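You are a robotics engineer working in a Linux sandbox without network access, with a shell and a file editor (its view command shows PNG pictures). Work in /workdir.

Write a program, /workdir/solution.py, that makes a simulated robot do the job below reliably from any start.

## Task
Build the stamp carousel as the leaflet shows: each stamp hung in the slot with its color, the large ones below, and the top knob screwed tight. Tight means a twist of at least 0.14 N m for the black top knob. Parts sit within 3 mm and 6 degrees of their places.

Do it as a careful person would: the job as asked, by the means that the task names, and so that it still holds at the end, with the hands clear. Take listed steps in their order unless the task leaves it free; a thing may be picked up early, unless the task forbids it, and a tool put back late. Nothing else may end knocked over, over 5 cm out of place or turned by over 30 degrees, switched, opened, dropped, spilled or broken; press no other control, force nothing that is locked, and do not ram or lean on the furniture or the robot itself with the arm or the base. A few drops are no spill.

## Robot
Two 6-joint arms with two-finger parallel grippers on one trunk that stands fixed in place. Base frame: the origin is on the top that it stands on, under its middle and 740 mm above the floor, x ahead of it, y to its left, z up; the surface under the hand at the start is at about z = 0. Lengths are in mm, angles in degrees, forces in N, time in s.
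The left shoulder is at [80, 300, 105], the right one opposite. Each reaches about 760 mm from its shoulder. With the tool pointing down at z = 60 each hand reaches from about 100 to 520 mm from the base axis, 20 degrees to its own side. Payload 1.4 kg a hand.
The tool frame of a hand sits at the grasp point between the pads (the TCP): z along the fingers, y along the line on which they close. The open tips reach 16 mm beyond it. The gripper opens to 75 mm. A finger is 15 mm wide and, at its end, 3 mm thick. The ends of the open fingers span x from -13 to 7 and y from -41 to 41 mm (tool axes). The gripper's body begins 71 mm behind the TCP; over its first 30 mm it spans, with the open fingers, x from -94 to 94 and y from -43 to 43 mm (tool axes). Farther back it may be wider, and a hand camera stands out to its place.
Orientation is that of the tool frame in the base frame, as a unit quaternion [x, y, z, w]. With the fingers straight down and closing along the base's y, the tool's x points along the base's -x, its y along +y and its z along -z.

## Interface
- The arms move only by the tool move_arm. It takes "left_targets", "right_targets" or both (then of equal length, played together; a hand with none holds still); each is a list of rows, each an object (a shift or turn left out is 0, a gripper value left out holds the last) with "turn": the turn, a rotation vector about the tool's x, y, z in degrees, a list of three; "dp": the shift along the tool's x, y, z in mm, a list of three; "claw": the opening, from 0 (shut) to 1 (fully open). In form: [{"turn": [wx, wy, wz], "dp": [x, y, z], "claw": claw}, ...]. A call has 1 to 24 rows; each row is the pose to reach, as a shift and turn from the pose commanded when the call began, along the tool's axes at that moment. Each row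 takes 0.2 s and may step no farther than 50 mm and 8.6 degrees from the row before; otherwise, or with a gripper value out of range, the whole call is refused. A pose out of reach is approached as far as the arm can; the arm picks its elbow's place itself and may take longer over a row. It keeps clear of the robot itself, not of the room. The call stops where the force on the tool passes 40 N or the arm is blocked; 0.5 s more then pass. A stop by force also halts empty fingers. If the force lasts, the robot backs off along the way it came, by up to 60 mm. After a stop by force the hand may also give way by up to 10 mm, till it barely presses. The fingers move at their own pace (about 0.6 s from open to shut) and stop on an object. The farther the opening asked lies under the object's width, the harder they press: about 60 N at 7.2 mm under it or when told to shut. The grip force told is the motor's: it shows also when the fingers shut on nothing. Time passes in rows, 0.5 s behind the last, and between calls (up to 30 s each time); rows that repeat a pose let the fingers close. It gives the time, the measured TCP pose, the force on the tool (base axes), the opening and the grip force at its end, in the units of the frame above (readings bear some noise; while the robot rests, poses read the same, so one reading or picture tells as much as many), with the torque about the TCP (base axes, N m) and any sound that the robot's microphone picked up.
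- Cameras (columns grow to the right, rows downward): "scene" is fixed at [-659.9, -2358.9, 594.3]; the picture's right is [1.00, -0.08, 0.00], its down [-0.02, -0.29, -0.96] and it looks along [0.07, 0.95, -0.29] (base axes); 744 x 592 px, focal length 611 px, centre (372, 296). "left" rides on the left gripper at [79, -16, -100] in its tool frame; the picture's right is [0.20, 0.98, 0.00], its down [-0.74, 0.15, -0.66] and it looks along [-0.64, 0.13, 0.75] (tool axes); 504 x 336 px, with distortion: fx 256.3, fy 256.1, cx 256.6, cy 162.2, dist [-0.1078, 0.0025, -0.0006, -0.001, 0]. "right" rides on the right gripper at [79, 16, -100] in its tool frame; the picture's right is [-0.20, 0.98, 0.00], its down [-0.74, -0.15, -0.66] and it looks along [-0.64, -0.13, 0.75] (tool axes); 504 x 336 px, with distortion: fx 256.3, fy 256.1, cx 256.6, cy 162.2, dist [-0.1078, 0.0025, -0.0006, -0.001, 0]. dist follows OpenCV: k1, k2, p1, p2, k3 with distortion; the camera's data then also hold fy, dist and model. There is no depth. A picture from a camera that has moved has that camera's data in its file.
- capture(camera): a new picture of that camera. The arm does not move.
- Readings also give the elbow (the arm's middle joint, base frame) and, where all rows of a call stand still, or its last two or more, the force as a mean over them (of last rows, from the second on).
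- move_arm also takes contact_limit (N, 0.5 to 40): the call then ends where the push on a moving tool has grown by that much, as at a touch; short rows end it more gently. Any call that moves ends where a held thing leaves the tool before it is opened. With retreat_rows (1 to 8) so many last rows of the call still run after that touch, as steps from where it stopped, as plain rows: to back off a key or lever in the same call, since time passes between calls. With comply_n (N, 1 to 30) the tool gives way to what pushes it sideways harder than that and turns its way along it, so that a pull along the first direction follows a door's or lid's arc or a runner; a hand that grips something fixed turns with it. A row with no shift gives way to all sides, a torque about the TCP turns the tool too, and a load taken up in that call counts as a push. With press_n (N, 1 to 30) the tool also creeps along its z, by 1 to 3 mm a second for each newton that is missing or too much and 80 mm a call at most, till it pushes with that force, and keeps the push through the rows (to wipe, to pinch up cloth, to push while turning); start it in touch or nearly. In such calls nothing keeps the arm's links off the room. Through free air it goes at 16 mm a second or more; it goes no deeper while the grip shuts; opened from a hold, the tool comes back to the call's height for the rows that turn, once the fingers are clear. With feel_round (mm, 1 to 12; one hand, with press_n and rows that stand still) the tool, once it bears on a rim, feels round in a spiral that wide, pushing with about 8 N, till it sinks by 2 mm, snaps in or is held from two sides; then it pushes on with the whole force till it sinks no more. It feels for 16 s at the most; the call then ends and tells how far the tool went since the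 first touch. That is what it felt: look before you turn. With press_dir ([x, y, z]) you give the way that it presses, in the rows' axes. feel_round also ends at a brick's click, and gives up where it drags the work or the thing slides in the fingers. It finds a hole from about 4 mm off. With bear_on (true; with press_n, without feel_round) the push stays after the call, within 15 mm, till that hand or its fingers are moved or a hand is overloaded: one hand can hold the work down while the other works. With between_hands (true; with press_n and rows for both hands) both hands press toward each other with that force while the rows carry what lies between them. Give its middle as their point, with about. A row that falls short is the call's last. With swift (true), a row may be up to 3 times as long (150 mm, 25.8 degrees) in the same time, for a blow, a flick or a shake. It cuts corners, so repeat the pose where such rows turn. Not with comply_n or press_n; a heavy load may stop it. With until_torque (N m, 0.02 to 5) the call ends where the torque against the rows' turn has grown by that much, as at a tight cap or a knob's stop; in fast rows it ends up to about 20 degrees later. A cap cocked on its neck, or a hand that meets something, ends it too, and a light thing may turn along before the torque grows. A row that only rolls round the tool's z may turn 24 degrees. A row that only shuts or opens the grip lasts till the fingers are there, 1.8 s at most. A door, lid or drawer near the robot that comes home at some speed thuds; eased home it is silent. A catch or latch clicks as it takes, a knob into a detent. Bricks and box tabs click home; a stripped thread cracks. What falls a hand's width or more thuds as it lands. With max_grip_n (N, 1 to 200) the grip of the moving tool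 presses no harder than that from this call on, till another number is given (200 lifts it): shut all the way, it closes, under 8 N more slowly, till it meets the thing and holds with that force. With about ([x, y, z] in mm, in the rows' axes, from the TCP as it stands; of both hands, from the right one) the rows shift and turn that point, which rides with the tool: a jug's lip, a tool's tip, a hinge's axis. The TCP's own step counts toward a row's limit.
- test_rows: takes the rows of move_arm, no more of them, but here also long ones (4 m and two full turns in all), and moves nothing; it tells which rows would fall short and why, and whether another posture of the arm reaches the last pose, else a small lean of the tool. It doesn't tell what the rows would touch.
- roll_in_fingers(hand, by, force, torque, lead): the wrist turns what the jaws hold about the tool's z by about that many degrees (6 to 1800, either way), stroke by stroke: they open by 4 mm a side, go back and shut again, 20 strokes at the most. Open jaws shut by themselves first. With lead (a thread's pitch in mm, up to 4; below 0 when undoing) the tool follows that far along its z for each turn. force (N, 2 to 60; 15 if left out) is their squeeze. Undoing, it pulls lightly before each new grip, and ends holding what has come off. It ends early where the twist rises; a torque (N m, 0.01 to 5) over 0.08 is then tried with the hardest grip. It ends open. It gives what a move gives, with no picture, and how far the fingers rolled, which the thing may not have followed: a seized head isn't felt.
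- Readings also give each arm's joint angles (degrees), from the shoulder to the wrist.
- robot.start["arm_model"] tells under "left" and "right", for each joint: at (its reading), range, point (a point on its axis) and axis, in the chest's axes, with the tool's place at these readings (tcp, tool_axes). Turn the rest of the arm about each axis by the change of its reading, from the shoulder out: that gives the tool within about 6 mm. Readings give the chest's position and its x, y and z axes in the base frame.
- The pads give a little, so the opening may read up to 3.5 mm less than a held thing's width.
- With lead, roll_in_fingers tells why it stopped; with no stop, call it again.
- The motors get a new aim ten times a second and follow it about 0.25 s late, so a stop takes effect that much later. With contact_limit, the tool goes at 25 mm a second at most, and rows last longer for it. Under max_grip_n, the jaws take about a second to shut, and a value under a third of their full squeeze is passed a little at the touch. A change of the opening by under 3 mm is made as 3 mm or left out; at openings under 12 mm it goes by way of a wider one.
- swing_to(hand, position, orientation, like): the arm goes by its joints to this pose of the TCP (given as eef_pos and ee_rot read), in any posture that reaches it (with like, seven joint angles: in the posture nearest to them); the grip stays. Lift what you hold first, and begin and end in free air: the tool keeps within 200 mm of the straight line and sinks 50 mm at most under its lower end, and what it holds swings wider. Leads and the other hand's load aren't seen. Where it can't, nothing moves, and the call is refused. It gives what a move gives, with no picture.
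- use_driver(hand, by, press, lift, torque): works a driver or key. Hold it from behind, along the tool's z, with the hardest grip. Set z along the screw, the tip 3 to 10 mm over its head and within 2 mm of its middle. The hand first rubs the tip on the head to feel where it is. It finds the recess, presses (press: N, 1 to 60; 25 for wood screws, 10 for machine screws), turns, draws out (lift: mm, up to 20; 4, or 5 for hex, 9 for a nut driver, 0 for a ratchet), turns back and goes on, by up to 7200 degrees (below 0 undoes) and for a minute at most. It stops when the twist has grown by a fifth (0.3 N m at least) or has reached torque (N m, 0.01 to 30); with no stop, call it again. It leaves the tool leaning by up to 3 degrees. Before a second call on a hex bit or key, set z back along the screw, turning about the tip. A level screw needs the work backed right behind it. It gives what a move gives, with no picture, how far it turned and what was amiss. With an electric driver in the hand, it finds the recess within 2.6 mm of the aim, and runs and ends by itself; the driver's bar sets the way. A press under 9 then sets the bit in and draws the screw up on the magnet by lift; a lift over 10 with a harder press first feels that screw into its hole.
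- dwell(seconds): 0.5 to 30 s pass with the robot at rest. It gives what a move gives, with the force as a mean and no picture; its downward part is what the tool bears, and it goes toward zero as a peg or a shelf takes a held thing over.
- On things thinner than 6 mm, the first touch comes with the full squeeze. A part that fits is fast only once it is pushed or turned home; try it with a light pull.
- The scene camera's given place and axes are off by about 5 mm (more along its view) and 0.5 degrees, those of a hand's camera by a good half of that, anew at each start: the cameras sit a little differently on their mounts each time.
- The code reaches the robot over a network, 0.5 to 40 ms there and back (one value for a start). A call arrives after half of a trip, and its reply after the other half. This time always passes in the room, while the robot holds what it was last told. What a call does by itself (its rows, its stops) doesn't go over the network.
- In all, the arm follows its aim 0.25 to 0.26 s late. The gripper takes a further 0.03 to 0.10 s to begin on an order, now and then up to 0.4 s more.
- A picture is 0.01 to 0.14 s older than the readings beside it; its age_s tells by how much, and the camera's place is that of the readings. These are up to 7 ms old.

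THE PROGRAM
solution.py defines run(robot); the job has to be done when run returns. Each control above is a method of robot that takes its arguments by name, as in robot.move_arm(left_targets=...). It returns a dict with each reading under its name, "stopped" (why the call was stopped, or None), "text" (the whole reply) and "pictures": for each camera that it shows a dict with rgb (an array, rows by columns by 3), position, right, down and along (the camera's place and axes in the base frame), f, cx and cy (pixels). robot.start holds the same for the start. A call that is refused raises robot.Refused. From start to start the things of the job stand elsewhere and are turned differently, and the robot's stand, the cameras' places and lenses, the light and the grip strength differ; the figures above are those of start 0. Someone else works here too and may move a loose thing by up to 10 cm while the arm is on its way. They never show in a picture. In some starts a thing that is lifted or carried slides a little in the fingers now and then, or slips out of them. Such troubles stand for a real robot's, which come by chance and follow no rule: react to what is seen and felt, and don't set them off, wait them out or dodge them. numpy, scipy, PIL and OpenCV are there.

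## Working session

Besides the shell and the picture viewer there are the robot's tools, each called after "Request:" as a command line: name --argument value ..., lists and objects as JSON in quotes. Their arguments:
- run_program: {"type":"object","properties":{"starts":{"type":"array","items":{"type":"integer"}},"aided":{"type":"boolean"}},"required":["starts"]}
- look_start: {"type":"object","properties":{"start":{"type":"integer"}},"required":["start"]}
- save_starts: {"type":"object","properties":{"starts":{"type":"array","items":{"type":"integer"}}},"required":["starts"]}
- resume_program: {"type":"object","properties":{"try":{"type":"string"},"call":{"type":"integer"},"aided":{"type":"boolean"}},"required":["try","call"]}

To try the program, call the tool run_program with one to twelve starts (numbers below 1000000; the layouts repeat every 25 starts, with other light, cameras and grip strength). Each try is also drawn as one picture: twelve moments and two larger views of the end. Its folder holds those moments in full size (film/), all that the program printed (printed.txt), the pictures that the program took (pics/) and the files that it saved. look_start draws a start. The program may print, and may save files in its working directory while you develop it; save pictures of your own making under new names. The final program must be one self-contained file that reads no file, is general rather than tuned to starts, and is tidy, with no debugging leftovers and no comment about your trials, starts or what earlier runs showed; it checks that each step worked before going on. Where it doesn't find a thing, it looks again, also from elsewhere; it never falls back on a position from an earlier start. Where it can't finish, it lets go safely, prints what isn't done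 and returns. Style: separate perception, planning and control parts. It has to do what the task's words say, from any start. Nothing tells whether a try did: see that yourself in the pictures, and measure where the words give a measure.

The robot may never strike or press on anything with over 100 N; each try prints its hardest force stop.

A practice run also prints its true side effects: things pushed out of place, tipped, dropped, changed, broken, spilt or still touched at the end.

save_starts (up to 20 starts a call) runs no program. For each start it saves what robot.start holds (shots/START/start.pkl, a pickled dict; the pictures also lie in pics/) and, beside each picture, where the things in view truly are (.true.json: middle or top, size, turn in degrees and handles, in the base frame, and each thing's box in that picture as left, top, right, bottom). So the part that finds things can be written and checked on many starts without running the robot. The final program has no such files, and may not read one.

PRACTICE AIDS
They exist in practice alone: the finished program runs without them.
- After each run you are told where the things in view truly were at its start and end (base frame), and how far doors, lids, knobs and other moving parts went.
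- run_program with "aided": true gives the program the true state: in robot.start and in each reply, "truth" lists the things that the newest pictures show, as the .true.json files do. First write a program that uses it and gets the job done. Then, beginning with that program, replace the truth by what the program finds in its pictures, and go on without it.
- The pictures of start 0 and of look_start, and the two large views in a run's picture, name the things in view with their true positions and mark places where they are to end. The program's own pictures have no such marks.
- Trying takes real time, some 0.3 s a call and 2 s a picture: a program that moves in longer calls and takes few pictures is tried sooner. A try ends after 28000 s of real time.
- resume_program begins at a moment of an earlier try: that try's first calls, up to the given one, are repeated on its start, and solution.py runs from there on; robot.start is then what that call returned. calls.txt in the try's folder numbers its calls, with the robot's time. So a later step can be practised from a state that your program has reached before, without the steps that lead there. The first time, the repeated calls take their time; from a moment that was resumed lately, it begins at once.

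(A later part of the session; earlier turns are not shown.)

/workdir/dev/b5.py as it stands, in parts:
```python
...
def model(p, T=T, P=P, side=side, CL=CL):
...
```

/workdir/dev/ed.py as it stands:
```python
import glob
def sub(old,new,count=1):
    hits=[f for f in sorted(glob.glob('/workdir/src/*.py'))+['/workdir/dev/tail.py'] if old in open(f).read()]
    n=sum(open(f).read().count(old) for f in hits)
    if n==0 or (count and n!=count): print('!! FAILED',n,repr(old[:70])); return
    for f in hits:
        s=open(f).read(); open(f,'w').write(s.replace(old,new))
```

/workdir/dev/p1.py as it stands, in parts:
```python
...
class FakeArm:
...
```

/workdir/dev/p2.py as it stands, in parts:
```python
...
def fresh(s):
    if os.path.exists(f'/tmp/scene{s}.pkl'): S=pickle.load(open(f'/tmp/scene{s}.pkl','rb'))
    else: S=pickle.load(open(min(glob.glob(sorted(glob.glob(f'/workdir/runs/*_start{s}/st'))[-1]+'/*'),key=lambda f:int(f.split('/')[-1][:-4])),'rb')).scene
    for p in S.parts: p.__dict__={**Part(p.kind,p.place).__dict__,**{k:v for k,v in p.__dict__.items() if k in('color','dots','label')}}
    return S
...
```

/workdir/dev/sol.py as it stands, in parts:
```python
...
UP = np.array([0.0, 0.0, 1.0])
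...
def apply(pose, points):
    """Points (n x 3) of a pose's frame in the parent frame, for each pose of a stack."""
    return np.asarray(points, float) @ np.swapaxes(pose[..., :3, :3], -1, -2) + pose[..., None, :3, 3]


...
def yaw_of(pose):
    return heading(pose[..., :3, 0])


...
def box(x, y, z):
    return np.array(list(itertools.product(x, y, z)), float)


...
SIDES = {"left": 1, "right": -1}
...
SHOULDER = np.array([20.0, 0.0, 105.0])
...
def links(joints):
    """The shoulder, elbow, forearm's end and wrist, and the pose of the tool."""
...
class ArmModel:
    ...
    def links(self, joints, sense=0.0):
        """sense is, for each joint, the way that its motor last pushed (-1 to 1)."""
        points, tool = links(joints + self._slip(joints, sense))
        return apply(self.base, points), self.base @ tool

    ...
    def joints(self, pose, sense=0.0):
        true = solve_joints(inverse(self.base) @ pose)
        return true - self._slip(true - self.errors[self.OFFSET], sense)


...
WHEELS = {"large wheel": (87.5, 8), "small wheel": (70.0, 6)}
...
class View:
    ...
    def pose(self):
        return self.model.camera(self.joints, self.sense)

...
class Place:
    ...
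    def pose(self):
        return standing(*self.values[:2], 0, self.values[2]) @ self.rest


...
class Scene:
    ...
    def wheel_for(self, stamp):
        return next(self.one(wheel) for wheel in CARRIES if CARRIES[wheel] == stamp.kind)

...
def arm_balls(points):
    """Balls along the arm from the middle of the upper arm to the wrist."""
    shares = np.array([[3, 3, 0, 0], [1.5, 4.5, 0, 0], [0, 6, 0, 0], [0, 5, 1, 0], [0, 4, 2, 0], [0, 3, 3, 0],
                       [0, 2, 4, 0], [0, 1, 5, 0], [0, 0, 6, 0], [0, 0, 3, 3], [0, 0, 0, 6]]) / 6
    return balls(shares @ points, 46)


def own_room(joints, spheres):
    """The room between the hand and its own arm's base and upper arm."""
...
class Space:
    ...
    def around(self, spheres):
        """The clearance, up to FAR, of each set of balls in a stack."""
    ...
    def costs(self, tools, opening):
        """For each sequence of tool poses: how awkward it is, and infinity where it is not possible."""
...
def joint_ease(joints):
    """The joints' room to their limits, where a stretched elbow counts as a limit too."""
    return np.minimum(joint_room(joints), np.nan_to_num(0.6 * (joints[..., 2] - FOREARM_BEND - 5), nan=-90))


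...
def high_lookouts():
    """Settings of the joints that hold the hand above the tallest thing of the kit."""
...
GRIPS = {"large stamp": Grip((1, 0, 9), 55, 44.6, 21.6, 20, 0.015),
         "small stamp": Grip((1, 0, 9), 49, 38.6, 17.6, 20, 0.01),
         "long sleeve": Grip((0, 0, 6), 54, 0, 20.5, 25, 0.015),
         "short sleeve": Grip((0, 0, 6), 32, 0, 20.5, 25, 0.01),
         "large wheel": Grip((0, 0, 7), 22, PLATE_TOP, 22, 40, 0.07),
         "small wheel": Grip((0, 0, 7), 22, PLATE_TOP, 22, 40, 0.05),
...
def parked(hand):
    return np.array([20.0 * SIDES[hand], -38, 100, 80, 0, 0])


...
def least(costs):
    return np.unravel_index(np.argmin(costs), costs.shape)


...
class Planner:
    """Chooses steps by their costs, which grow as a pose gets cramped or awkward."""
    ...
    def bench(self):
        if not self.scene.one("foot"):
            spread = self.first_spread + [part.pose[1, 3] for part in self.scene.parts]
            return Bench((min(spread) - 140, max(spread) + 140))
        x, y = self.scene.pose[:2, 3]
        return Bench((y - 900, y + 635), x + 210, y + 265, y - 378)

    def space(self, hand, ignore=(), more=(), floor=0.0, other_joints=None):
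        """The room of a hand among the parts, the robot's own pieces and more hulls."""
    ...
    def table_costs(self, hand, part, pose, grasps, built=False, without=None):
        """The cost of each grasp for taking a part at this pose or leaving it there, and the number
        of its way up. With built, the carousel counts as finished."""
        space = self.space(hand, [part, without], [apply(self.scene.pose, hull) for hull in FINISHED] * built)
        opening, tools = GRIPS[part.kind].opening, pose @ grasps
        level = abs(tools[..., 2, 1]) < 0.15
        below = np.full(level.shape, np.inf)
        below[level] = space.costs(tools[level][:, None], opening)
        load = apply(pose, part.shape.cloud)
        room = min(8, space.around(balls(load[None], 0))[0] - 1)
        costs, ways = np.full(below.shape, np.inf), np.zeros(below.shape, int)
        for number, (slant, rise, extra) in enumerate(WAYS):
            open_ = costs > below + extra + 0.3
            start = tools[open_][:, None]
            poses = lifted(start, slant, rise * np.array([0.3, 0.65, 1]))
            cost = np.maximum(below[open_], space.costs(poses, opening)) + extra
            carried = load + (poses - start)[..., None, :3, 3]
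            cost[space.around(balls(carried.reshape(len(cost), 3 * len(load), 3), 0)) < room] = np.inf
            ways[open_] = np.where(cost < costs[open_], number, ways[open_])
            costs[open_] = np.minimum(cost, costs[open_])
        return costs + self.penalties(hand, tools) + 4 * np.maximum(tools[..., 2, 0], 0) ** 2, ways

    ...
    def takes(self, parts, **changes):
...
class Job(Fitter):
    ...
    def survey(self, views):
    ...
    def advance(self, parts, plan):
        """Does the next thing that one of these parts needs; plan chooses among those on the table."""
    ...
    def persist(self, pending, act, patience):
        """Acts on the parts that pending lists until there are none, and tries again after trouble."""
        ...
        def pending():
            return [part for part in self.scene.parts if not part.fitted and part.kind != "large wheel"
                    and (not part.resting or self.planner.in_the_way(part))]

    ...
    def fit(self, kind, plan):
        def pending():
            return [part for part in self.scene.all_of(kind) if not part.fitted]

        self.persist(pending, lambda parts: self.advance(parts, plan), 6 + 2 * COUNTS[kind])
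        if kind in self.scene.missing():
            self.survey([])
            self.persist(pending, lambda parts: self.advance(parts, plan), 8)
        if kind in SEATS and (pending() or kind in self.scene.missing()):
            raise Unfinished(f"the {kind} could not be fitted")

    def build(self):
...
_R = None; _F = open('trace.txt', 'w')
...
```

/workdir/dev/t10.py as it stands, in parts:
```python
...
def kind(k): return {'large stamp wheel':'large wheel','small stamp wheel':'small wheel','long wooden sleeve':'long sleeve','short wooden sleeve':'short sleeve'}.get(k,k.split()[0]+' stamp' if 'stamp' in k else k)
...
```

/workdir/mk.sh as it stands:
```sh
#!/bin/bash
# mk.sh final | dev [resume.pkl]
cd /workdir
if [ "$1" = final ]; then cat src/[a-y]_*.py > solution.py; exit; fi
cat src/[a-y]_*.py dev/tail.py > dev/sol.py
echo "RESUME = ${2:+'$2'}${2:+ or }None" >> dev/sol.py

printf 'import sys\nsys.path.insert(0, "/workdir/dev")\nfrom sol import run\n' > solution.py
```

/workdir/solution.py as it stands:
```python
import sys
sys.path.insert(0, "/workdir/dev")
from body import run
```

```bash
cd /workdir/dev; cat > e3.py <<'EOF'
from ed import sub
sub('''def own_room(joints, spheres):
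    """The room between the hand and its own arm's base and upper arm."""
    points, tools = links(joints)
    centres = apply(tools, spheres[:, :3])
    room = []
    for start, end, radius in ((np.zeros(3), SHOULDER * UP, 61), (points[:, None, 0], points[:, None, 1], 19)):
''', '''def own_room(joints, hand):
    """How far a hand is from where the robot stops it, short of its own arm's base plate and upper arm."""
    spheres = np.array([(-56, 0, -59, 67), (82, -18.5 * SIDES[hand], -120, 19), (-4.5, 52, -61, 20), (-4.5, -52, -61, 20),
                        (1, 41, -5, 13.5), (1, -41, -5, 13.5)])
    points, tools = links(joints)
    centres = apply(tools, spheres[:, :3])
    room = []
    for start, end, radius in ((*box([2], (-71, 71), [46]), 37.5), (points[:, None, 0], points[:, None, 1], 46)):
''')
sub('''            free[some] = np.min([self.around(hand), self.around(arm_balls(points)), own_room(joints[some], local)], 0)
''', '''            free[some] = np.min([self.around(hand), self.around(arm_balls(points)),
                                 own_room(joints[some], self.model.hand)], 0)
''')
sub('''    base = T['long wooden sleeve']['centre']
    for n, z in (('long wooden sleeve', 50.5), ('large stamp wheel', 98), ('short wooden sleeve', 135.5), ('small stamp wheel', 173), ('brass collar', 192), ('black top knob', 211.5)):
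        d = np.subtract(T[n]['centre'], [*base[:2], z])
''', '''    base = T['large stamp wheel']['centre']
    for n, z in (('long wooden sleeve', 50.5), ('large stamp wheel', 98), ('short wooden sleeve', 135.5), ('small stamp wheel', 173), ('brass collar', 192), ('black top knob', 211.5)):
        if n not in T: out.append('?' + n); continue
        d = np.subtract(T[n]['centre'], [*base[:2], z])
''')
sub('''            t = T[str(p)]; w = job.scene.wheel_for(p); tw = T[w.kind.replace(' ', ' stamp ')]; n = WHEELS[w.kind]
''', '''            if str(p) not in _R.pairs: out.append('?' + str(p)); continue
            t, tw = _R.pairs[str(p)]; n = WHEELS[job.scene.wheel_for(p).kind]
''')
sub('''s.clock = 0; s.truth = {}''', '''s.clock = 0; s.truth = {}; s.pairs = {}''')
sub('''            for t in r.get('truth') or []: s.truth[t['name']] = t
''', '''            now = {t['name']: t for t in r.get('truth') or []}; s.truth.update(now)
            for name, t in now.items():
                w = now.get(name.split()[0] + ' stamp wheel')
                if w and name.endswith('stamp'): s.pairs[name] = (t, w)
''')
EOF
python3 e3.py; cd ..; ./mk.sh dev; cd dev; python3 -c "
from sol import *
print(own_room(parked('left')[None],'left'), np.percentile(own_room(high_lookouts(),'left'),[0,5,50]))"; cat p2.py; python3 p2.py 11 7 22 2>&1 | sed 's/<[^>]*>//g'
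```

```text
[62.1] [ 79.   97.4 180.5]
from p1 import *
def tilt_of(g): return np.arctan2(-g[2,0],-g[2,2])/RAD
def sim(S,verbose=False):
    A={h:FakeArm(h,S.map.models[h]) for h in SIDES}; P=Planner(S,A); log=[]; t0=time.time()
    def travel(a,tool,op):
        for o in A.values():
            if o is not a and abs(o.joints-parked(o.hand)).max()>3:
                if P.route(o,parked(o.hand)) is None: log.append('NOPARK')
                o.joints=parked(o.hand)
        q=a.model.joints(tool); a.opening=op
        t=time.time(); r=P.route(a,q)
        if r is None: log.append(f'NOROUTE{a.joints.round()}{q.round()}')
        elif len(r)>1.5*len(joint_line(a.joints,q)) or time.time()-t>.7: log.append(f'<{len(r)}/{len(joint_line(a.joints,q))} {time.time()-t:.1f}s>')
        a.joints=q; P.last=(a.hand,tool)
    def do(st,wheel=None):
        if st.cost==np.inf: log.append('STUCK'); raise StopIteration
        a=A[st.hand]; p=st.part; g=GRIPS[p.kind]
        log.append(f"{st.action[:2]}{st.hand[0].upper()}{st.cost:.1f}"+(f"[{str(p)[:9]} t{tilt_of(st.grasp):.0f}"+(f" w{st.way}" if st.way else '')+"]" if st.action=='take' else ''))
        if st.action=='take':
            travel(a,lifted(p.pose@st.grasp,*WAYS[st.way][:2]),g.opening); p.place=Attached(a,inverse(st.grasp)); a.opening=g.width
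        elif st.action=='table':
            travel(a,lifted(st.pose@st.grasp,*WAYS[st.way][:2]),g.width); p.place=Place(st.pose); log[-1]+='RELAY'
        elif st.action=='post':
            travel(a,S.pose@standing(0,0,POST_HOVER,yaw_of(st.pose))@st.grasp,g.width); p.place=Attached(S,standing(0,0,SEATS[p.kind],yaw_of(st.pose))); p.fitted=True; a.opening=g.opening
            if st.pose[2,3]>SEATS[p.kind]+1: log[-1]+=f"drop{st.pose[2,3]-SEATS[p.kind]:.0f}"
        elif st.action=='slot':
            an=P.notch(wheel,p)*15; travel(a,wheel.pose@slot_pose(wheel.kind,an,*SLOT_HOVER)@st.grasp,g.width); p.place=Attached(wheel,slot_pose(wheel.kind,an)); p.fitted=True
            a.joints=a.model.joints(shifted(p.pose@st.grasp,28*UP)); a.opening=g.narrow_opening
        elif st.action=='turn':
            travel(a,shifted(p.pose@st.grasp,28*UP),g.narrow_opening); wheel.place.offset=wheel.place.offset@standing(0,0,0,st.angle); a.joints=a.model.joints(shifted(p.pose@st.grasp,28*UP)); log[-1]+=f'TURN{st.angle}'
    try:
        for k in SEATS:
            p=S.one(k)
            if p is None: continue
            if k=='large wheel':
                for o in S.parts:
                    while o is not p and not o.fitted and (not o.resting or P.in_the_way(o)): log.append('CLEAR'); do(P.clear_away([o]))
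            while not p.fitted and len(log)<120: do(P.thread([p]))
            if k in CARRIES:
                while (left:=[s for s in S.all_of(CARRIES[k]) if not s.fitted]) and len(log)<120: do(P.hang(left),p)
        st=P.stroke(S.one('knob')); log.append(f'stroke {st.hand} {st.cost:.1f} {st.angle} t{tilt_of(st.grasp):.0f}')
    except StopIteration: pass
    print(f'{time.time()-t0:.0f}s',P.hands,' '.join(log))
def fresh(s):
    if os.path.exists(f'/tmp/scene{s}.pkl'): S=pickle.load(open(f'/tmp/scene{s}.pkl','rb'))
    else: S=pickle.load(open(min(glob.glob(sorted(glob.glob(f'/workdir/runs/*_start{s}/st'))[-1]+'/*'),key=lambda f:int(f.split('/')[-1][:-4])),'rb')).scene
    for p in S.parts: p.__dict__={**Part(p.kind,p.place).__dict__,**{k:v for k,v in p.__dict__.items() if k in('color','dots','label')}}
    return S
if __name__=='__main__':
    for s in map(int,sys.argv[1:]):
        print(s,end=' '); sim(fresh(s))
11 19s ['left', 'right'] taR1.1[long slee t60] poR0.2 CLEAR taR4.6[collar t25] CLEAR taR4.5 RELAY CLEAR taR4.5[small gre t12] CLEAR taR4.5RELAY taR3.0[large whe t46] poR3.0drop14 taL0.5[large gre t25] slL0.1 taL0.2[large pur t25] slL0.1 taL0.7[large tea t33] slL0.4 taR0.9[large red t25] slR0.1 taL1.9[large yel t40] slL1.1 taR2.7[large pin t25] slR1.0 taR2.5[large blu t25 w2] slR0.6  tuR1.8TURN-105 taR0.2[large ora t25] slR0.1 taR0.4[short sle t33]  poR0.0 taR0.0[small whe t33] poR0.0 taR0.4[small ora t25] slR0.2 taR0.8[small yel t25]  slR0.6 taR1.4[small gre t25] slR1.4 tuR2.4TURN105 taR0.2[small blu t25] slR0.1  tuR3.3 TURN105 taR1.2[small bla t25] slR0.3 STUCK
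7 20s ['left', 'right'] taL1.5[long slee t60] poL0.1 CLEAR taL4.5[small whe t12] CLEAR taL4.5RELAY CLEAR taL4.5[large tea t25]  CLEAR taL4.5RELAY taL4.0[large whe t46 w1] poL3.0drop14 taL0.3[large gre t25] slL0.3 taL2.1[large pin t12] slL0.5  taL2.2[large pur t33]  slL1.1 taL2.6[large blu t12] slL2.3 tuL1.6TURN-15 taL0.1[large yel t25] slL0.1 tuL2.0 TURN120 taL0.3[large tea t25]  slL0.3 tuL1.8 TURN45 taL0.3[large red t25] slL0.2 tuL3.6TURN90 taL2.0[large ora t12]  slL1.0  taL0.0[short sle t33] poL0.0 taL0.0[small whe t33] poL0.0  taL0.4[small bla t25] slL0.2 taL1.7[small blu t25] slL0.9 taL2.0[small red t25] slL0.4 tuL2.2TURN75 taL0.4[small ora t25] slL0.2 taL3.0[small yel t33] slL1.8 tuL3.4TURN90 taL1.5[small gre t25] slL0.1 taL3.4[collar t-30]  poL1.4  taL0.4[knob t33] poL0.2 stroke left -1.7 -80 t40
22 18s ['left', 'right'] taL0.5[long slee t60] poL0.1 CLEAR taL4.5[small blu t33] CLEAR taL4.5 RELAY taL3.0[large whe t46]  poL3.0 drop14 taL0.8[large pin t25] slL0.4 taL1.0[large blu t25] slL0.6 taL1.1[large ora t12] slL0.5 taL1.7[large gre t12]  slL0.5 taL2.3[large yel t33] slL2.2 taL2.8[large red t12 w2] slL0.7 taL3.0[large tea t33 w2] slL0.7 tuL2.0 TURN-105 taL0.4[large pur t25]  slL0.2 taL1.4[short sle t52] poL0.0 taL0.0[small whe t40] poL0.0 taL0.5[small yel t33] slL0.5 taL0.6[small red t33] slL0.6 taL1.1[small blu t25] slL0.6  taL1.5[small bla t25] slL0.6 tuL2.7 TURN-60 taL0.8[small ora t33] slL0.6 taL5.4[small gre t12] taL4.7RELAY taL0.2[small gre t25] slL0.2 taL0.1[collar t33] poL0.1 taL5.0[knob t0] taL4.7RELAY taL0.2[knob t40] poL0.2 stroke left -1.3 -70 t40
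```

```bash
cd /workdir/dev; cat > q1.py <<'EOF'
from p2 import *
S = fresh(11); A={h:FakeArm(h,S.map.models[h]) for h in SIDES}; P=Planner(S,A)
print([(str(p), p.pose[:2,3].round()) for p in S.parts])
p = next(p for p in S.parts if str(p) == 'small red stamp')
for built in (False, True):
    for h in P.takes([p], built=built): print(built, h.hand, h.costs.min(), least(h.costs))
S.parts = [S.one('foot'), p]
for built in (False, True):
    for h in P.takes([p], built=built): print('alone', built, h.hand, h.costs.min(), least(h.costs))
EOF
python3 q1.py
```

```text
[('small wheel', array([ 417., -461.])), ('large wheel', array([422.,  49.])), ('foot', array([ 333., -164.])), ('knob', array([ 476., -277.])), ('collar', array([ 436., -133.])), ('long sleeve', array([ 501., -331.])), ('large orange stamp', array([ 168., -184.])), ('large blue stamp', array([236.,  10.])), ('small green stamp', array([ 231., -190.])), ('large red stamp', array([205.,  68.])), ('large pink stamp', array([  64., -153.])), ('large green stamp', array([413., 243.])), ('large purple stamp', array([342., 256.])), ('short sleeve', array([ 357., -294.])), ('small blue stamp', array([230., -53.])), ('small black stamp', array([ 154., -393.])), ('small red stamp', array([ 129., -325.])), ('large yellow stamp', array([207., 150.])), ('small yellow stamp', array([ 269., -282.])), ('small orange stamp', array([ 260., -373.])), ('large teal stamp', array([233., 260.]))]
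```

```bash
cd /workdir/dev; cat >> q1.py <<'EOF'
m = A['right'].model
q = m.joints(p.pose @ GRIPS[p.kind].grasps).reshape(-1, 6); ok = joint_ease(q) > 3
room = np.full(len(q), -99.); room[ok] = own_room(q[ok], 'right'); print(TILTS, yaw_of(p.pose), m.base[:3,3])
for h, row in zip(HEADINGS, room.reshape(36, -1)):
    if row.max() > -99: print(int(h + yaw_of(p.pose)) % 360, ' '.join('   .' if x == -99 else f'{x:4.0f}' for x in row))
EOF
python3 q1.py | tail -n +2; grep -n -A12 "TAKE.*small red" ../runs/029_start11/trace.txt | head -40 | cut -c1-170
```

```text
[-45. -30. -15.   0.  12.  25.  33.  40.  46.  52.  60.] -165.26780336152018 [  63.15 -298.25   -1.63]
195  -77  -71    .    .    .    .    .    .    .    .    .
205  -82  -64  -72    .    .    .    .    .    .    .    .
215  -84  -65  -61  -65    .    .    .    .    .    .    .
225  -77  -61  -50  -56    .    .    .    .    .    .    .
235  -66  -53  -49  -47  -48    .    .    .    .    .    .
245  -53  -44  -47  -46  -42    .    .    .    .    .    .
255  -40  -33  -41  -47  -47    .    .    .    .    .    .
265  -27  -21  -33  -43  -49    .    .    .    .    .    .
275  -16  -14  -24  -37  -46  -56    .    .    .    .    .
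285  -13  -12  -15  -29  -39  -51    .    .    .    .    .
295   -9   -9  -10  -21  -32  -42    .    .    .    .    .
305   -5   -6   -6  -13  -24  -32    .    .    .    .    .
315    0   -1   -2   -4  -16  -27  -32    .    .    .    .
325    6    0   -8  -13  -13  -27  -34    .    .    .    .
335    3   -6  -16  -25  -30  -28  -37    .    .    .    .
345   -0  -11  -23  -36  -47  -57  -55    .    .    .    .
355   -4  -15  -28  -43  -53  -43  -31    .    .    .    .
4   -8  -18  -30  -41  -40  -26  -29    .    .    .    .
14  -11  -20  -29  -31  -22  -26    .    .    .    .    .
24  -14  -21  -25  -19  -26  -36    .    .    .    .    .
34  -16  -20  -18  -25  -35  -45    .    .    .    .    .
44  -19  -18  -22  -34  -43  -53    .    .    .    .    .
54  -20  -20  -32  -42  -49    .    .    .    .    .    .
64  -22  -31  -42  -49  -50    .    .    .    .    .    .
74  -30  -43  -51  -51  -46    .    .    .    .    .    .
84  -42  -55  -56  -47  -47    .    .    .    .    .    .
94  -53  -63  -55  -56    .    .    .    .    .    .    .
104  -60  -54  -64  -65    .    .    .    .    .    .    .
114  -75  -64    .    .    .    .    .    .    .    .    .
124  -86  -75    .    .    .    .    .    .    .    .    .
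134  -90    .    .    .    .    .    .    .    .    .    .
144  -86    .    .    .    .    .    .    .    .    .    .
128:[655 p47 1288s] TAKE right small red stamp cost 9.9 tilt -15 way 4 ang 0.0 [ 129.  -325.3    0. ]
129-[660 p48 1299s]   seen sup 0.97 n 70 x10 [ 0.1  1.4 -0.9  0.   0.  -2.8] label 9.2
130-[662 p48 1304s]   width 17.6
131-[664 p49 1305s]   held True sup 0.80 n 48 x6 [ 1.8 -0.4  0.2  0.2 -1.3 -0.8] label 9.5 yawerr -4 lean 1/0
132-[665 p49 1309s] DROP small red stamp
133-[665 p49 1309s]   release at [-185.1 -190.7   32.1]
134-[666 p49 1310s]   TROUBLE dropped
135-[666 p49 1310s] SEARCH small red stamp
136-[666 p49 1310s]   close look [ 148.8 -354.4   20. ]
137-[669 p50 1313s]   refind small red stamp (np.float64(130.0), 0.66) True [36.7 27.9] -173 label 0.5 lean 94 95
138-[669 p50 1313s]   None cost inf  
139-[669 p50 1313s]   TROUBLE no hand can do the next step
140-[669 p50 1313s] SEARCH collar
```

```bash
cd /workdir/dev; cat > e4.py <<'EOF'
from ed import sub
sub('''    """How far a hand is from where the robot stops it, short of its own arm's base plate and upper arm."""
''', '''    """The room between a hand and its own arm's base plate and upper arm. The robot stops the hand
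    well short of them, at a room of about 7."""
''')
sub('''    return np.min(room, (0, 2))
''', '''    return 7 + np.min(room, (0, 2)) / 2
''')
EOF
python3 e4.py; cd ..; ./mk.sh dev; cd dev; python3 p2.py 11 7 22 2>&1 | sed 's/<[^>]*>//g' | sed 's/.*small whe/small whe/'
```

```text
small whe t33] poR0.0 taR0.4[small ora t25] slR0.2 taR0.8[small yel t25]  slR0.6 taR1.4[small gre t25] slR1.4 tuR2.4TURN105 taR0.2[small blu t25] slR0.1  tuR3.2 TURN105 taR1.1[small bla t33] slR0.5 taR8.8[small red t-15 w4] taR5.1 RELAY taR0.0[small red t25] slR0.0 taR0.1[collar t33] poR0.1 taR0.2[knob t33]  poR0.2 stroke right -1.7 -90 t40
small whe t33] poL0.0  taL0.4[small bla t25] slL0.2 taL1.7[small blu t25] slL0.9 taL2.0[small red t25] slL0.4 tuL2.2TURN75 taL0.4[small ora t25] slL0.2 taL3.0[small yel t33] slL1.8 tuL3.4TURN90 taL1.5[small gre t25] slL0.1 taL3.3[collar t-30] poL1.4  taL0.4[knob t33] poL0.2 stroke left -1.7 -80 t40
small whe t40] poL0.0 taL0.5[small yel t33] slL0.5 taL0.6[small red t33] slL0.6 taL0.9[small bla t33] slL0.4 taL1.1[small blu t25] slL0.6  tuL2.7TURN-60 taL0.8[small ora t33] slL0.6 taL1.6[small gre t25] slL0.3 taL0.1[collar t33] poL0.1 taL2.1[knob t33 w2] poL0.4 stroke left -1.3 -70 t40
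```

```bash
cd /workdir/dev; cat > e5.py <<'EOF'
from ed import sub
sub('''        opening, tools = GRIPS[part.kind].opening, pose @ grasps
        level = abs(tools[..., 2, 1]) < 0.15
        below = np.full(level.shape, np.inf)
        below[level] = space.costs(tools[level][:, None], opening)
        load = apply(pose, part.shape.cloud)
''', '''        opening, tools, load = GRIPS[part.kind].opening, pose @ grasps, apply(pose, part.shape.cloud)
        space.bench.other_work = min(space.bench.other_work, load[:, 1].min() - 25)
        level = abs(tools[..., 2, 1]) < 0.15
        below = np.full(level.shape, np.inf)
        below[level] = space.costs(tools[level][:, None], opening)
''')
sub('''            self.survey([])
            self.persist(pending, lambda parts: self.advance(parts, plan), 8)
''', '''            self.survey([])
        for part in pending():
            part.abandoned = False
        self.persist(pending, lambda parts: self.advance(parts, plan), 8)
''')
EOF
python3 e5.py; cd ..; ./mk.sh dev; cd dev; python3 p2.py 11 2>&1 | sed 's/<[^>]*>//g' | sed 's/.*small whe/small whe/'; cat > ../tr.sh <<'EOF'
#!/bin/bash
# tr.sh RUN: the notable lines of each trace of a run
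for d in /workdir/runs/$1_*; do echo "== $d"; grep -E "TROUBLE|STOP|SEARCH|refind|SOUND|twist|TABLE|False|hung None|discover|READ_LABEL|TURN.*ang 0" $d/trace.txt | cut -c1-${2:-150}; cat $d/crash.txt 2>/dev/null; done
EOF
chmod +x ../tr.sh; mv ../tr.sh .
```

```text
small whe t33] poR0.0 taR0.4[small ora t25] slR0.2 taR0.8[small yel t25]  slR0.6 taR1.4[small gre t25] slR1.4 tuR2.4TURN105 taR0.2[small blu t25] slR0.1  tuR3.2 TURN105 taR1.1[small bla t33] slR0.5 taR8.8[small red t-15 w4] taR5.1 RELAY taR0.0[small red t25] slR0.0 taR0.1[collar t33] poR0.1 taR0.2[knob t33]  poR0.2 stroke right -1.7 -90 t40
```

Request:
run_program --starts '[207,202,203,206]' --aided true

```text
start 207: the program ran to its end; ended at 2004 s after 986 calls; force stops 0; side effects: none; picture: runs/032_start207/film.png
truly, at the start (base frame, mm): long wooden sleeve middle [513.0, 421.0, 33.0], turned 117.0 degrees; large stamp wheel middle [407.0, 865.0, 15.0], turned 88.0 degrees; large red stamp middle [365.0, 667.0, 32.0], turned -15.0 degrees; large blue stamp middle [156.0, 401.0, 32.0], turned 75.0 degrees; large yellow stamp middle [218.0, 611.0, 32.0], turned -89.0 degrees; large purple stamp middle [67.0, 616.0, 32.0], turned 124.0 degrees; large green stamp middle [72.0, 744.0, 32.0], turned -13.0 degrees; large pink stamp middle [285.0, 593.0, 32.0], turned -148.0 degrees; large teal stamp middle [365.0, 540.0, 32.0], turned -120.0 degrees; large orange stamp middle [215.0, 475.0, 32.0], turned 100.0 degrees; short wooden sleeve middle [431.0, 680.0, 23.0], turned -49.0 degrees; small stamp wheel middle [328.0, 275.0, 15.0], turned -89.0 degrees; small black stamp middle [153.0, 179.0, 29.0], turned -65.0 degrees; small orange stamp middle [359.0, 140.0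, 29.0], turned -162.0 degrees; small green stamp middle [190.0, 319.0, 29.0], turned -11.0 degrees; small red stamp middle [510.0, 377.0, 29.0], turned 81.0 degrees
truly, at the end (base frame, mm): long wooden sleeve middle [333.0, 441.0, 51.0], turned 95.0 degrees; large stamp wheel middle [333.0, 441.0, 98.0], turned -135.0 degrees; large red stamp middle [280.0, 388.0, 75.0], turned -44.0 degrees; large yellow stamp middle [382.0, 391.0, 75.0], turned 46.0 degrees; large teal stamp middle [283.0, 491.0, 75.0], turned -130.0 degrees; large orange stamp middle [264.0, 442.0, 75.0], turned -89.0 degrees; small stamp wheel middle [333.0, 441.0, 173.0], turned 79.0 degrees; small orange stamp middle [295.0, 476.0, 153.0], turned -132.0 degrees; small green stamp middle [285.0, 425.0, 153.0], turned -69.0 degrees; small red stamp middle [323.0, 391.0, 153.0], turned -18.0 degrees; small blue stamp middle [372.0, 408.0, 153.0], turned 51.0 degrees; small yellow stamp middle [383.0, 458.0, 153.0], turned 109.0 degrees; brass collar middle [334.0, 441.0, 192.0], turned -127.0 degrees; black top knob middle [333.0, 441.0, 212.0], turned 79.0 degrees; binder back board middle [325.0, -326.0, 41.0], turned -90.0 degrees; carousel foot middle [333.0, 441.0, 104.0], turned -93.0 degrees
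Trying again: the fingers did not get round the large wheel.
Trying again: the large red stamp was not found.
Trying again: the large red stamp was not found.
Not done: large red stamp not fitted.
VERDICT 0/1.0/pu3 0/1.3/ye5 2/-0.9/gr2 2/-0.4/bl4 !small red stamp -7/-0.5/re3 1/0.0/pi5 5/1.7/te6 -5/0.7/bl0 -1/3.0/bl1 1/1.0/ye2 1/0.0/or7 4/1.0/gr4 !large red stamp 1/6.0/re0 -1/0.2/or1
calls 986 pics 258 clock 2004 real 1014 cpu 167

start 202: the program ran to its end; ended at 1760 s after 875 calls; force stops 0; side effects: none; picture: runs/032_start202/film.png
truly, at the start (base frame, mm): long wooden sleeve middle [476.0, -91.0, 33.0], turned -72.0 degrees; large stamp wheel middle [418.0, 87.0, 15.0], turned -61.0 degrees; large red stamp middle [202.0, 120.0, 32.0], turned -40.0 degrees; large blue stamp middle [287.0, 244.0, 32.0], turned -133.0 degrees; large yellow stamp middle [193.0, 195.0, 32.0], turned 139.0 degrees; large purple stamp middle [360.0, 257.0, 32.0], turned 30.0 degrees; short wooden sleeve middle [306.0, -420.0, 23.0], turned 98.0 degrees; small stamp wheel middle [450.0, -395.0, 15.0], turned -70.0 degrees; small black stamp middle [303.0, -279.0, 29.0], turned 1.0 degrees; small orange stamp middle [217.0, -438.0, 29.0], turned -146.0 degrees; small green stamp middle [379.0, -275.0, 29.0], turned -148.0 degrees; small red stamp middle [432.0, -105.0, 29.0], turned 9.0 degrees; small blue stamp middle [258.0, -523.0, 29.0], turned 25.0 degrees; small yellow stamp middle [428.0, -243.0, 29.0], turned -115.0 degrees; brass collar middle [234.0, -388.0, 4.0], turned 50.0 degrees; black top knob middle [187.0, -305.0, 15.0], turned -82.0 degrees
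truly, at the end (base frame, mm): long wooden sleeve middle [335.0, -161.0, 51.0], turned -56.0 degrees; large stamp wheel middle [335.0, -161.0, 98.0], turned 40.0 degrees; large red stamp middle [388.0, -116.0, 75.0], turned 132.0 degrees; large blue stamp middle [340.0, -92.0, 75.0], turned 176.0 degrees; large yellow stamp middle [290.0, -109.0, 75.0], turned -135.0 degrees; large purple stamp middle [266.0, -154.0, 75.0], turned -93.0 degrees; large green stamp middle [282.0, -206.0, 75.0], turned -49.0 degrees; large pink stamp middle [329.0, -231.0, 75.0], turned -6.0 degrees; large teal stamp middle [381.0, -214.0, 75.0], turned 39.0 degrees; large orange stamp middle [404.0, -166.0, 75.0], turned 83.0 degrees; short wooden sleeve middle [335.0, -161.0, 136.0], turned 126.0 degrees; small stamp wheel middle [335.0, -161.0, 173.0], turned -151.0 degrees; small black stamp middle [291.0, -187.0, 153.0], turned -57.0 degrees; small orange stamp middle [335.0, -213.0, 153.0], turned 3.0 degrees; small green stamp middle [381.0, -187.0, 153.0], turned 62.0 degrees; small red stamp middle [380.0, -135.0, 153.0], turned 120.0 degrees
Trying again: out of reach.
Trying again: row 13 (row 13: the arm can't take that pose from this posture; short by 31.0 mm and 5.0 degrees).
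The carousel is built and its knob is tight.
VERDICT !brass collar [-101. -227. -188.] !black top knob [-148.  -144.  -196.5] 2/0.4/pu3 1/0.5/gr4 4/-0.4/bl0 3/1.3/gr2 -2/0.2/or7 1/0.5/re3 !small blue stamp 65/179.3/bl5 -1/1.2/te6 4/0.5/or1 1/0.2/bl1 -1/1.3/pi5 2/0.5/re0 5/-0.2/ye2 !small yellow stamp 45/102.1/ye3
calls 875 pics 195 clock 1760 real 959 cpu 87

start 203: the program ran to its end; ended at 239 s after 117 calls; force stops 0; side effects: none; picture: runs/032_start203/film.png
truly, at the start (base frame, mm): long wooden sleeve middle [462.0, 149.0, 33.0], turned 68.0 degrees; large stamp wheel middle [424.0, 380.0, 15.0], turned -82.0 degrees; large red stamp middle [135.0, 217.0, 32.0], turned 7.0 degrees; large blue stamp middle [204.0, 440.0, 32.0], turned 66.0 degrees; large yellow stamp middle [301.0, 26.0, 32.0], turned -92.0 degrees; large purple stamp middle [105.0, 473.0, 32.0], turned -73.0 degrees; large green stamp middle [164.0, 152.0, 32.0], turned 4.0 degrees; large pink stamp middle [274.0, 565.0, 32.0], turned 101.0 degrees; large teal stamp middle [214.0, 81.0, 32.0], turned -81.0 degrees; large orange stamp middle [183.0, 330.0, 32.0], turned 102.0 degrees; short wooden sleeve middle [221.0, 10.0, 23.0], turned -107.0 degrees; small stamp wheel middle [415.0, -24.0, 15.0], turned 82.0 degrees; small orange stamp middle [315.0, -164.0, 29.0], turned 161.0 degrees; small green stamp middle [110.0, -44.0, 29.0], turned -28.0 degrees; small red stamp middle [150.0, 23.0, 29.0], turned -152.0 degrees; small blue stamp middle [416.0, -177.0, 29.0], turned 11.0 degrees
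truly, at the end (base frame, mm): large stamp wheel middle [424.0, 380.0, 15.0], turned -82.0 degrees; large red stamp middle [135.0, 217.0, 32.0], turned 7.0 degrees; large blue stamp middle [204.0, 440.0, 32.0], turned 66.0 degrees; large yellow stamp middle [301.0, 26.0, 32.0], turned -92.0 degrees; large purple stamp middle [105.0, 473.0, 32.0], turned -73.0 degrees; large green stamp middle [164.0, 152.0, 32.0], turned 4.0 degrees; large pink stamp middle [274.0, 565.0, 32.0], turned 101.0 degrees; large teal stamp middle [214.0, 81.0, 32.0], turned -81.0 degrees; large orange stamp middle [183.0, 330.0, 32.0], turned 102.0 degrees; short wooden sleeve middle [221.0, 10.0, 23.0], turned -107.0 degrees; small stamp wheel middle [415.0, -24.0, 15.0], turned 82.0 degrees; small orange stamp middle [315.0, -164.0, 29.0], turned 161.0 degrees; small green stamp middle [110.0, -44.0, 29.0], turned -28.0 degrees; small red stamp middle [150.0, 23.0, 29.0], turned -152.0 degrees; small blue stamp middle [416.0, -177.0, 29.0], turned 11.0 degrees; small yellow stamp middle [453.0, 237.0, 29.0], turned -151.0 degrees
CRASH                                  ~~~~~~~~~~~~^^^^^^^^^^^^^^^^^^^^^^^^^^^^^^^^^^   File "/workdir/dev/sol.py", line 1057, in by_dots     slots = len(wheel.dots) TypeError: object of type 'NoneType' has no len()
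calls 117 pics 37 clock 238 real 112 cpu 36

start 206: the program ran to its end; ended at 1898 s after 956 calls; force stops 0; side effects: none; picture: runs/032_start206/film.png
truly, at the start (base frame, mm): long wooden sleeve middle [389.0, -147.0, 33.0], turned -24.0 degrees; large stamp wheel middle [454.0, 260.0, 15.0], turned -80.0 degrees; large red stamp middle [286.0, 144.0, 32.0], turned 24.0 degrees; large blue stamp middle [277.0, 347.0, 32.0], turned 88.0 degrees; large yellow stamp middle [214.0, 419.0, 32.0], turned -128.0 degrees; large purple stamp middle [188.0, 199.0, 32.0], turned 134.0 degrees; large green stamp middle [417.0, 412.0, 32.0], turned 13.0 degrees; large pink stamp middle [180.0, 258.0, 32.0], turned 84.0 degrees; large teal stamp middle [152.0, 417.0, 32.0], turned -136.0 degrees; large orange stamp middle [215.0, 81.0, 32.0], turned -63.0 degrees; short wooden sleeve middle [460.0, 92.0, 23.0], turned 71.0 degrees; small stamp wheel middle [454.0, -294.0, 15.0], turned -5.0 degrees; small black stamp middle [226.0, -165.0, 29.0], turned 141.0 degrees; small orange stamp middle [486.0, -47.0, 29.0], turned -144.0 degrees; small red stamp middle [279.0, -108.0, 29.0], turned 112.0 degrees; small blue stamp middle [159.0, -49.0, 29.0], turned -54.0 degrees
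truly, at the end (base frame, mm): large stamp wheel middle [335.0, -12.0, 98.0], turned 18.0 degrees; large blue stamp middle [366.0, 50.0, 75.0], turned 150.0 degrees; large yellow stamp middle [315.0, 54.0, 75.0], turned -163.0 degrees; large purple stamp middle [274.0, 20.0, 75.0], turned -119.0 degrees; large green stamp middle [269.0, -33.0, 75.0], turned -74.0 degrees; large pink stamp middle [303.0, -74.0, 75.0], turned -31.0 degrees; large teal stamp middle [356.0, -79.0, 75.0], turned 14.0 degrees; large orange stamp middle [399.0, -46.0, 75.0], turned 63.0 degrees; small stamp wheel middle [335.0, -12.0, 173.0], turned -17.0 degrees; small black stamp middle [386.0, -26.0, 153.0], turned 80.0 degrees; small orange stamp middle [373.0, 23.0, 153.0], turned 133.0 degrees; small green stamp middle [324.0, 38.0, 153.0], turned -167.0 degrees; small red stamp middle [287.0, 3.0, 153.0], turned -106.0 degrees; small blue stamp middle [299.0, -47.0, 153.0], turned -45.0 degrees; small yellow stamp middle [346.0, -64.0, 153.0], turned 15.0 degrees; brass collar middle [336.0, -11.0, 192.0], turned 81.0 degrees
Trying again: the small yellow stamp faces another way.
Trying again: the short sleeve sticks on the post.
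Trying again: row 6 (row 6: the arm would meet the robot's body; short by 6.0 mm and 0.0 degrees).
Trying again: the small green stamp faces another way.
Trying again: the small green stamp is not where it was.
Trying again: row 6 (row 6: the arm would meet the robot's body; short by 4.0 mm and 0.0 degrees).
The carousel is built and its knob is tight.
VERDICT ?black top knob !small black stamp 7/1.4/bl0 2/-1.3/bl4 -2/0.3/gr4 2/1.7/ye5 !large orange stamp 0/3.5/or7 -2/-0.1/pu3 -2/-0.0/re0 0/-0.3/gr2 0/0.2/or1 1/-1.2/re3 -3/0.3/bl1 -1/-0.0/ye2 -4/1.2/te6 -4/0.8/pi5
calls 956 pics 208 clock 1898 real 977 cpu 91
```

```bash
cd /workdir; cat runs/032_start203/crash.txt | tail -22 | cut -c1-150; grep -v "^$" runs/032_start207/trace.txt | sed -n '1,400p' | grep -A14 -E "SLOT.*(small red|large red|small black|large blue)" | cut -c1-160 | head -90
```

```text
  File "/workdir/dev/sol.py", line 2373, in begin
    self.survey(views)
    ~~~~~~~~~~~^^^^^^^
  File "/workdir/dev/sol.py", line 2517, in g
    r = f(s, *a, **k)
  File "/workdir/dev/sol.py", line 2362, in survey
    self.find_missing(views)
    ~~~~~~~~~~~~~~~~~^^^^^^^
  File "/workdir/dev/sol.py", line 2355, in find_missing
    self.scene.review(views[-1])
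    ~~~~~~~~~~~~~~~~~^^^^^^^^^^^
  File "/workdir/dev/sol.py", line 1052, in review
    self.refind([view], part, 125, 0.7)
    ~~~~~~~~~~~^^^^^^^^^^^^^^^^^^^^^^^^
  File "/workdir/dev/sol.py", line 2517, in g
    r = f(s, *a, **k)
  File "/workdir/dev/sol.py", line 1068, in refind
    found = [(fit.support, Place(self.by_dots(view, part, view.pose @ fit.pose))) for view, fit in fits if fit]
                                 ~~~~~~~~~~~~^^^^^^^^^^^^^^^^^^^^^^^^^^^^^^^^^^
  File "/workdir/dev/sol.py", line 1057, in by_dots
    slots = len(wheel.dots)
TypeError: object of type 'NoneType' has no len()
[372 p107 742s] SLOT left large blue stamp cost 1.4 tilt 12 way 0 ang 0.0 
[376 p108 752s]   held True sup 0.81 n 144 x1 [-0.2  0.1  0.2  0.1  0.2  0.2] label 1.9 yawerr 2 lean 2/2
[376 p108 752s]   wheel True sup 0.83 n 272 x1 [-1.8  1.8 84.9] yaw 68.8 lean 2.3
[376 p108 752s]   slot [ -0.1 -36.    9.5   0.3  -0.2  -0.2]
[378 p109 756s]   held True sup 0.80 n 46 x1 [ 0.9  0.  -0.9 -0.1 -0.1  0. ] label 1.9 yawerr 2 lean 2/2
[378 p109 756s]   wheel True sup 0.84 n 233 x1 [-0.9  1.2 84.4] yaw 68.0 lean 2.3
[378 p109 756s]   slot [ 0.7 -1.   9.4 -0.3 -0.5  0.7]
[379 p109 759s]   release at [-65.4 -24.8  45.1]
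[382 p110 761s]   wheel True sup 0.84 n 236 x1 [-1.   0.3 84.3] yaw 66.8 lean 0.4
[382 p110 761s]   hung 0.01 sup 0.73 n 70 x1 [-0.2  0.5 -0.2 -0.8 -0.2 -0. ] TRUE yaw 1 out 0.3
[382 p110 761s] TURN left large yellow stamp cost 1.9 tilt 25 way 0 ang 75 
[385 p111 767s]   wheel True sup 0.90 n 192 x1 [-1.2  0.1 84.3] yaw 66.6 lean 0.4
[385 p111 767s]   hung 0.01 sup 0.73 n 85 x1 [ 1.1  0.3 -0.1 -0.1 -0.7  0. ] TRUE yaw 0 out -0.1
[387 p111 771s]   width 21.8
[391 p112 783s]   held True sup 0.69 n 54 x1 [ 3.5 -0.2 -1.6 -0.2 -1.5  0. ] label 2.8 yawerr 0 lean 1/1
--
[403 p115 804s] SLOT left large red stamp cost 1.8 tilt 22 way 0 ang 0.0 
[406 p116 811s]   held True sup 0.67 n 156 x6 [ 0.7 -0.9  1.1  0.6 -0.4 -0.8] label 18.5 yawerr -1 lean 0/3
[406 p116 811s]   wheel True sup 0.99 n 72 x1 [-0.3 -1.2 83.9] yaw 135.4 lean 0.4
[406 p116 811s]   slot [  1.2 -37.9  11.7   0.7  -0.4  -0.6]
[408 p117 814s]   held True sup 0.77 n 86 x6 [ 0.2 10.1  0.1  9.9 -0.  -0.3] label 15.8 yawerr -1 lean 10/4
[408 p117 814s]   wheel True sup 0.92 n 119 x1 [-0.3 -0.2 84. ] yaw 135.6 lean 0.2
[408 p117 814s]   slot [ 0.1  1.5  9.9  9.9 -0.2 -0.6]
[409 p117 820s]   release at [-33.1 -39.2  61.8]
[412 p118 822s]   wheel True sup 0.84 n 203 x1 [ 0.6 -0.7 83.8] yaw 137.3 lean 0.2
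[412 p118 822s]   hung 2.8 sup 0.79 n 71 x1 [-0.  -5.  -0.3  0.3  0.4  0. ] TRUE yaw 1 out 6.0
[412 p118 822s] SEARCH large red stamp
[412 p118 822s]   close look [273.1 389.1  20. ]
[415 p119 824s]   refind large red stamp (np.float64(130.0), 0.66) False [0. 0.] 0 label 15.8 lean 0 0
[415 p119 824s]   close look [273.1 389.1  20. ]
[418 p120 828s]   refind large red stamp (np.float64(130.0), 0.66) False [0. 0.] 0 label 15.8 lean 0 0
--
[628 p187 1286s] SLOT left small black stamp cost 0.1 tilt 25 way 0 ang 0.0 
[631 p188 1293s]   held True sup 0.90 n 92 x1 [-0.1 -0.   0.4 -0.5 -0.3 -1.1] label 5.0 yawerr 0 lean 1/0
[631 p188 1293s]   wheel True sup 0.91 n 151 x1 [  0.3   0.  158. ] yaw 10.4 lean 0.2
[631 p188 1293s]   slot [ -0.8 -36.6   6.7  -0.7  -0.3  -1. ]
[633 p189 1296s]   held True sup 0.67 n 30 x1 [ 0.3 -0.2 -0.2 -0.1  0.  -0. ] label 5.0 yawerr 1 lean 0/1
[633 p189 1296s]   wheel True sup 0.90 n 196 x1 [  0.5   0.3 158.1] yaw 10.0 lean 0.1
[633 p189 1296s]   slot [ 0.1 -0.9  6.1 -0.1  0.4  0.6]
[634 p189 1299s]   release at [ 33.5 -39.1 123.2]
[637 p190 1302s]   wheel True sup 0.88 n 169 x1 [  0.7  -0.1 157.8] yaw 9.4 lean 0.3
[637 p190 1302s]   hung 0.12 sup 0.89 n 62 x1 [-0.  -0.2 -0.   0.1 -0.1 -0. ] TRUE yaw 0 out -0.3
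[637 p190 1302s] TAKE left small red stamp cost 2.4 tilt 25 way 2 ang 0.0 [498.7 382.6   0. ]
[641 p191 1310s]   seen sup 0.88 n 152 x10 [-1.6 -0.8 -0.6  0.   0.  -1.1] label 12.6
[644 p191 1317s]   width 17.7
[646 p192 1319s]   held True sup 0.82 n 120 x1 [-0.2 -0.8  0.1 -0.2 -0.   0.1] label 15.2 yawerr -0 lean 0/0
[646 p192 1319s] SLOT left small red stamp cost 0.5 tilt 25 way 0 ang 0.0 
[650 p193 1330s]   held True sup 0.83 n 87 x1 [-0.  -0.2 -0.1 -0.1  0.1  1.1] label 15.2 yawerr 1 lean 0/0
[650 p193 1330s]   wheel True sup 0.87 n 133 x1 [ -0.1   0.6 158. ] yaw 9.3 lean 0.1
[650 p193 1330s]   slot [ -0.1 -35.8   6.8  -0.4   0.1   1. ]
[652 p194 1334s]   held True sup 0.70 n 33 x1 [-0.6 -0.3 -0.3 -0.   0.  -0. ] label 15.2 yawerr 1 lean 0/0
[652 p194 1334s]   wheel True sup 0.93 n 174 x1 [ -0.1   0.9 158.2] yaw 9.4 lean 0.1
[652 p194 1334s]   slot [-0.5 -0.5  5.8 -0.3 -0.  -0.2]
[653 p194 1336s]   release at [-33.5  39.5 124.1]
[656 p195 1338s]   wheel True sup 0.88 n 147 x1 [  1.    0.3 157.9] yaw 11.5 lean 0.1
[656 p195 1338s]   hung 0.16 sup 0.74 n 61 x1 [ 0.3 -0.3 -0.2 -0.3  0.  -0. ] TRUE yaw -3 out -0.5
[656 p195 1338s] TURN left small black stamp cost 2.4 tilt 25 way 0 ang 75 
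[660 p196 1347s]   wheel True sup 0.88 n 169 x1 [  0.7   1.3 158.4] yaw 11.9 lean 0.0
[660 p196 1347s]   hung 0.12 sup 0.87 n 63 x1 [-0.2 -0.2  0.1 -0.2  0.  -0. ] TRUE yaw 0 out -1.2
[662 p196 1352s]   width 17.3
[665 p197 1361s]   held True sup 0.70 n 30 x1 [ 1.1 -0.7  0.2 -0.1 -0.  -0. ] label 5.0 yawerr 5 lean 0/0
```

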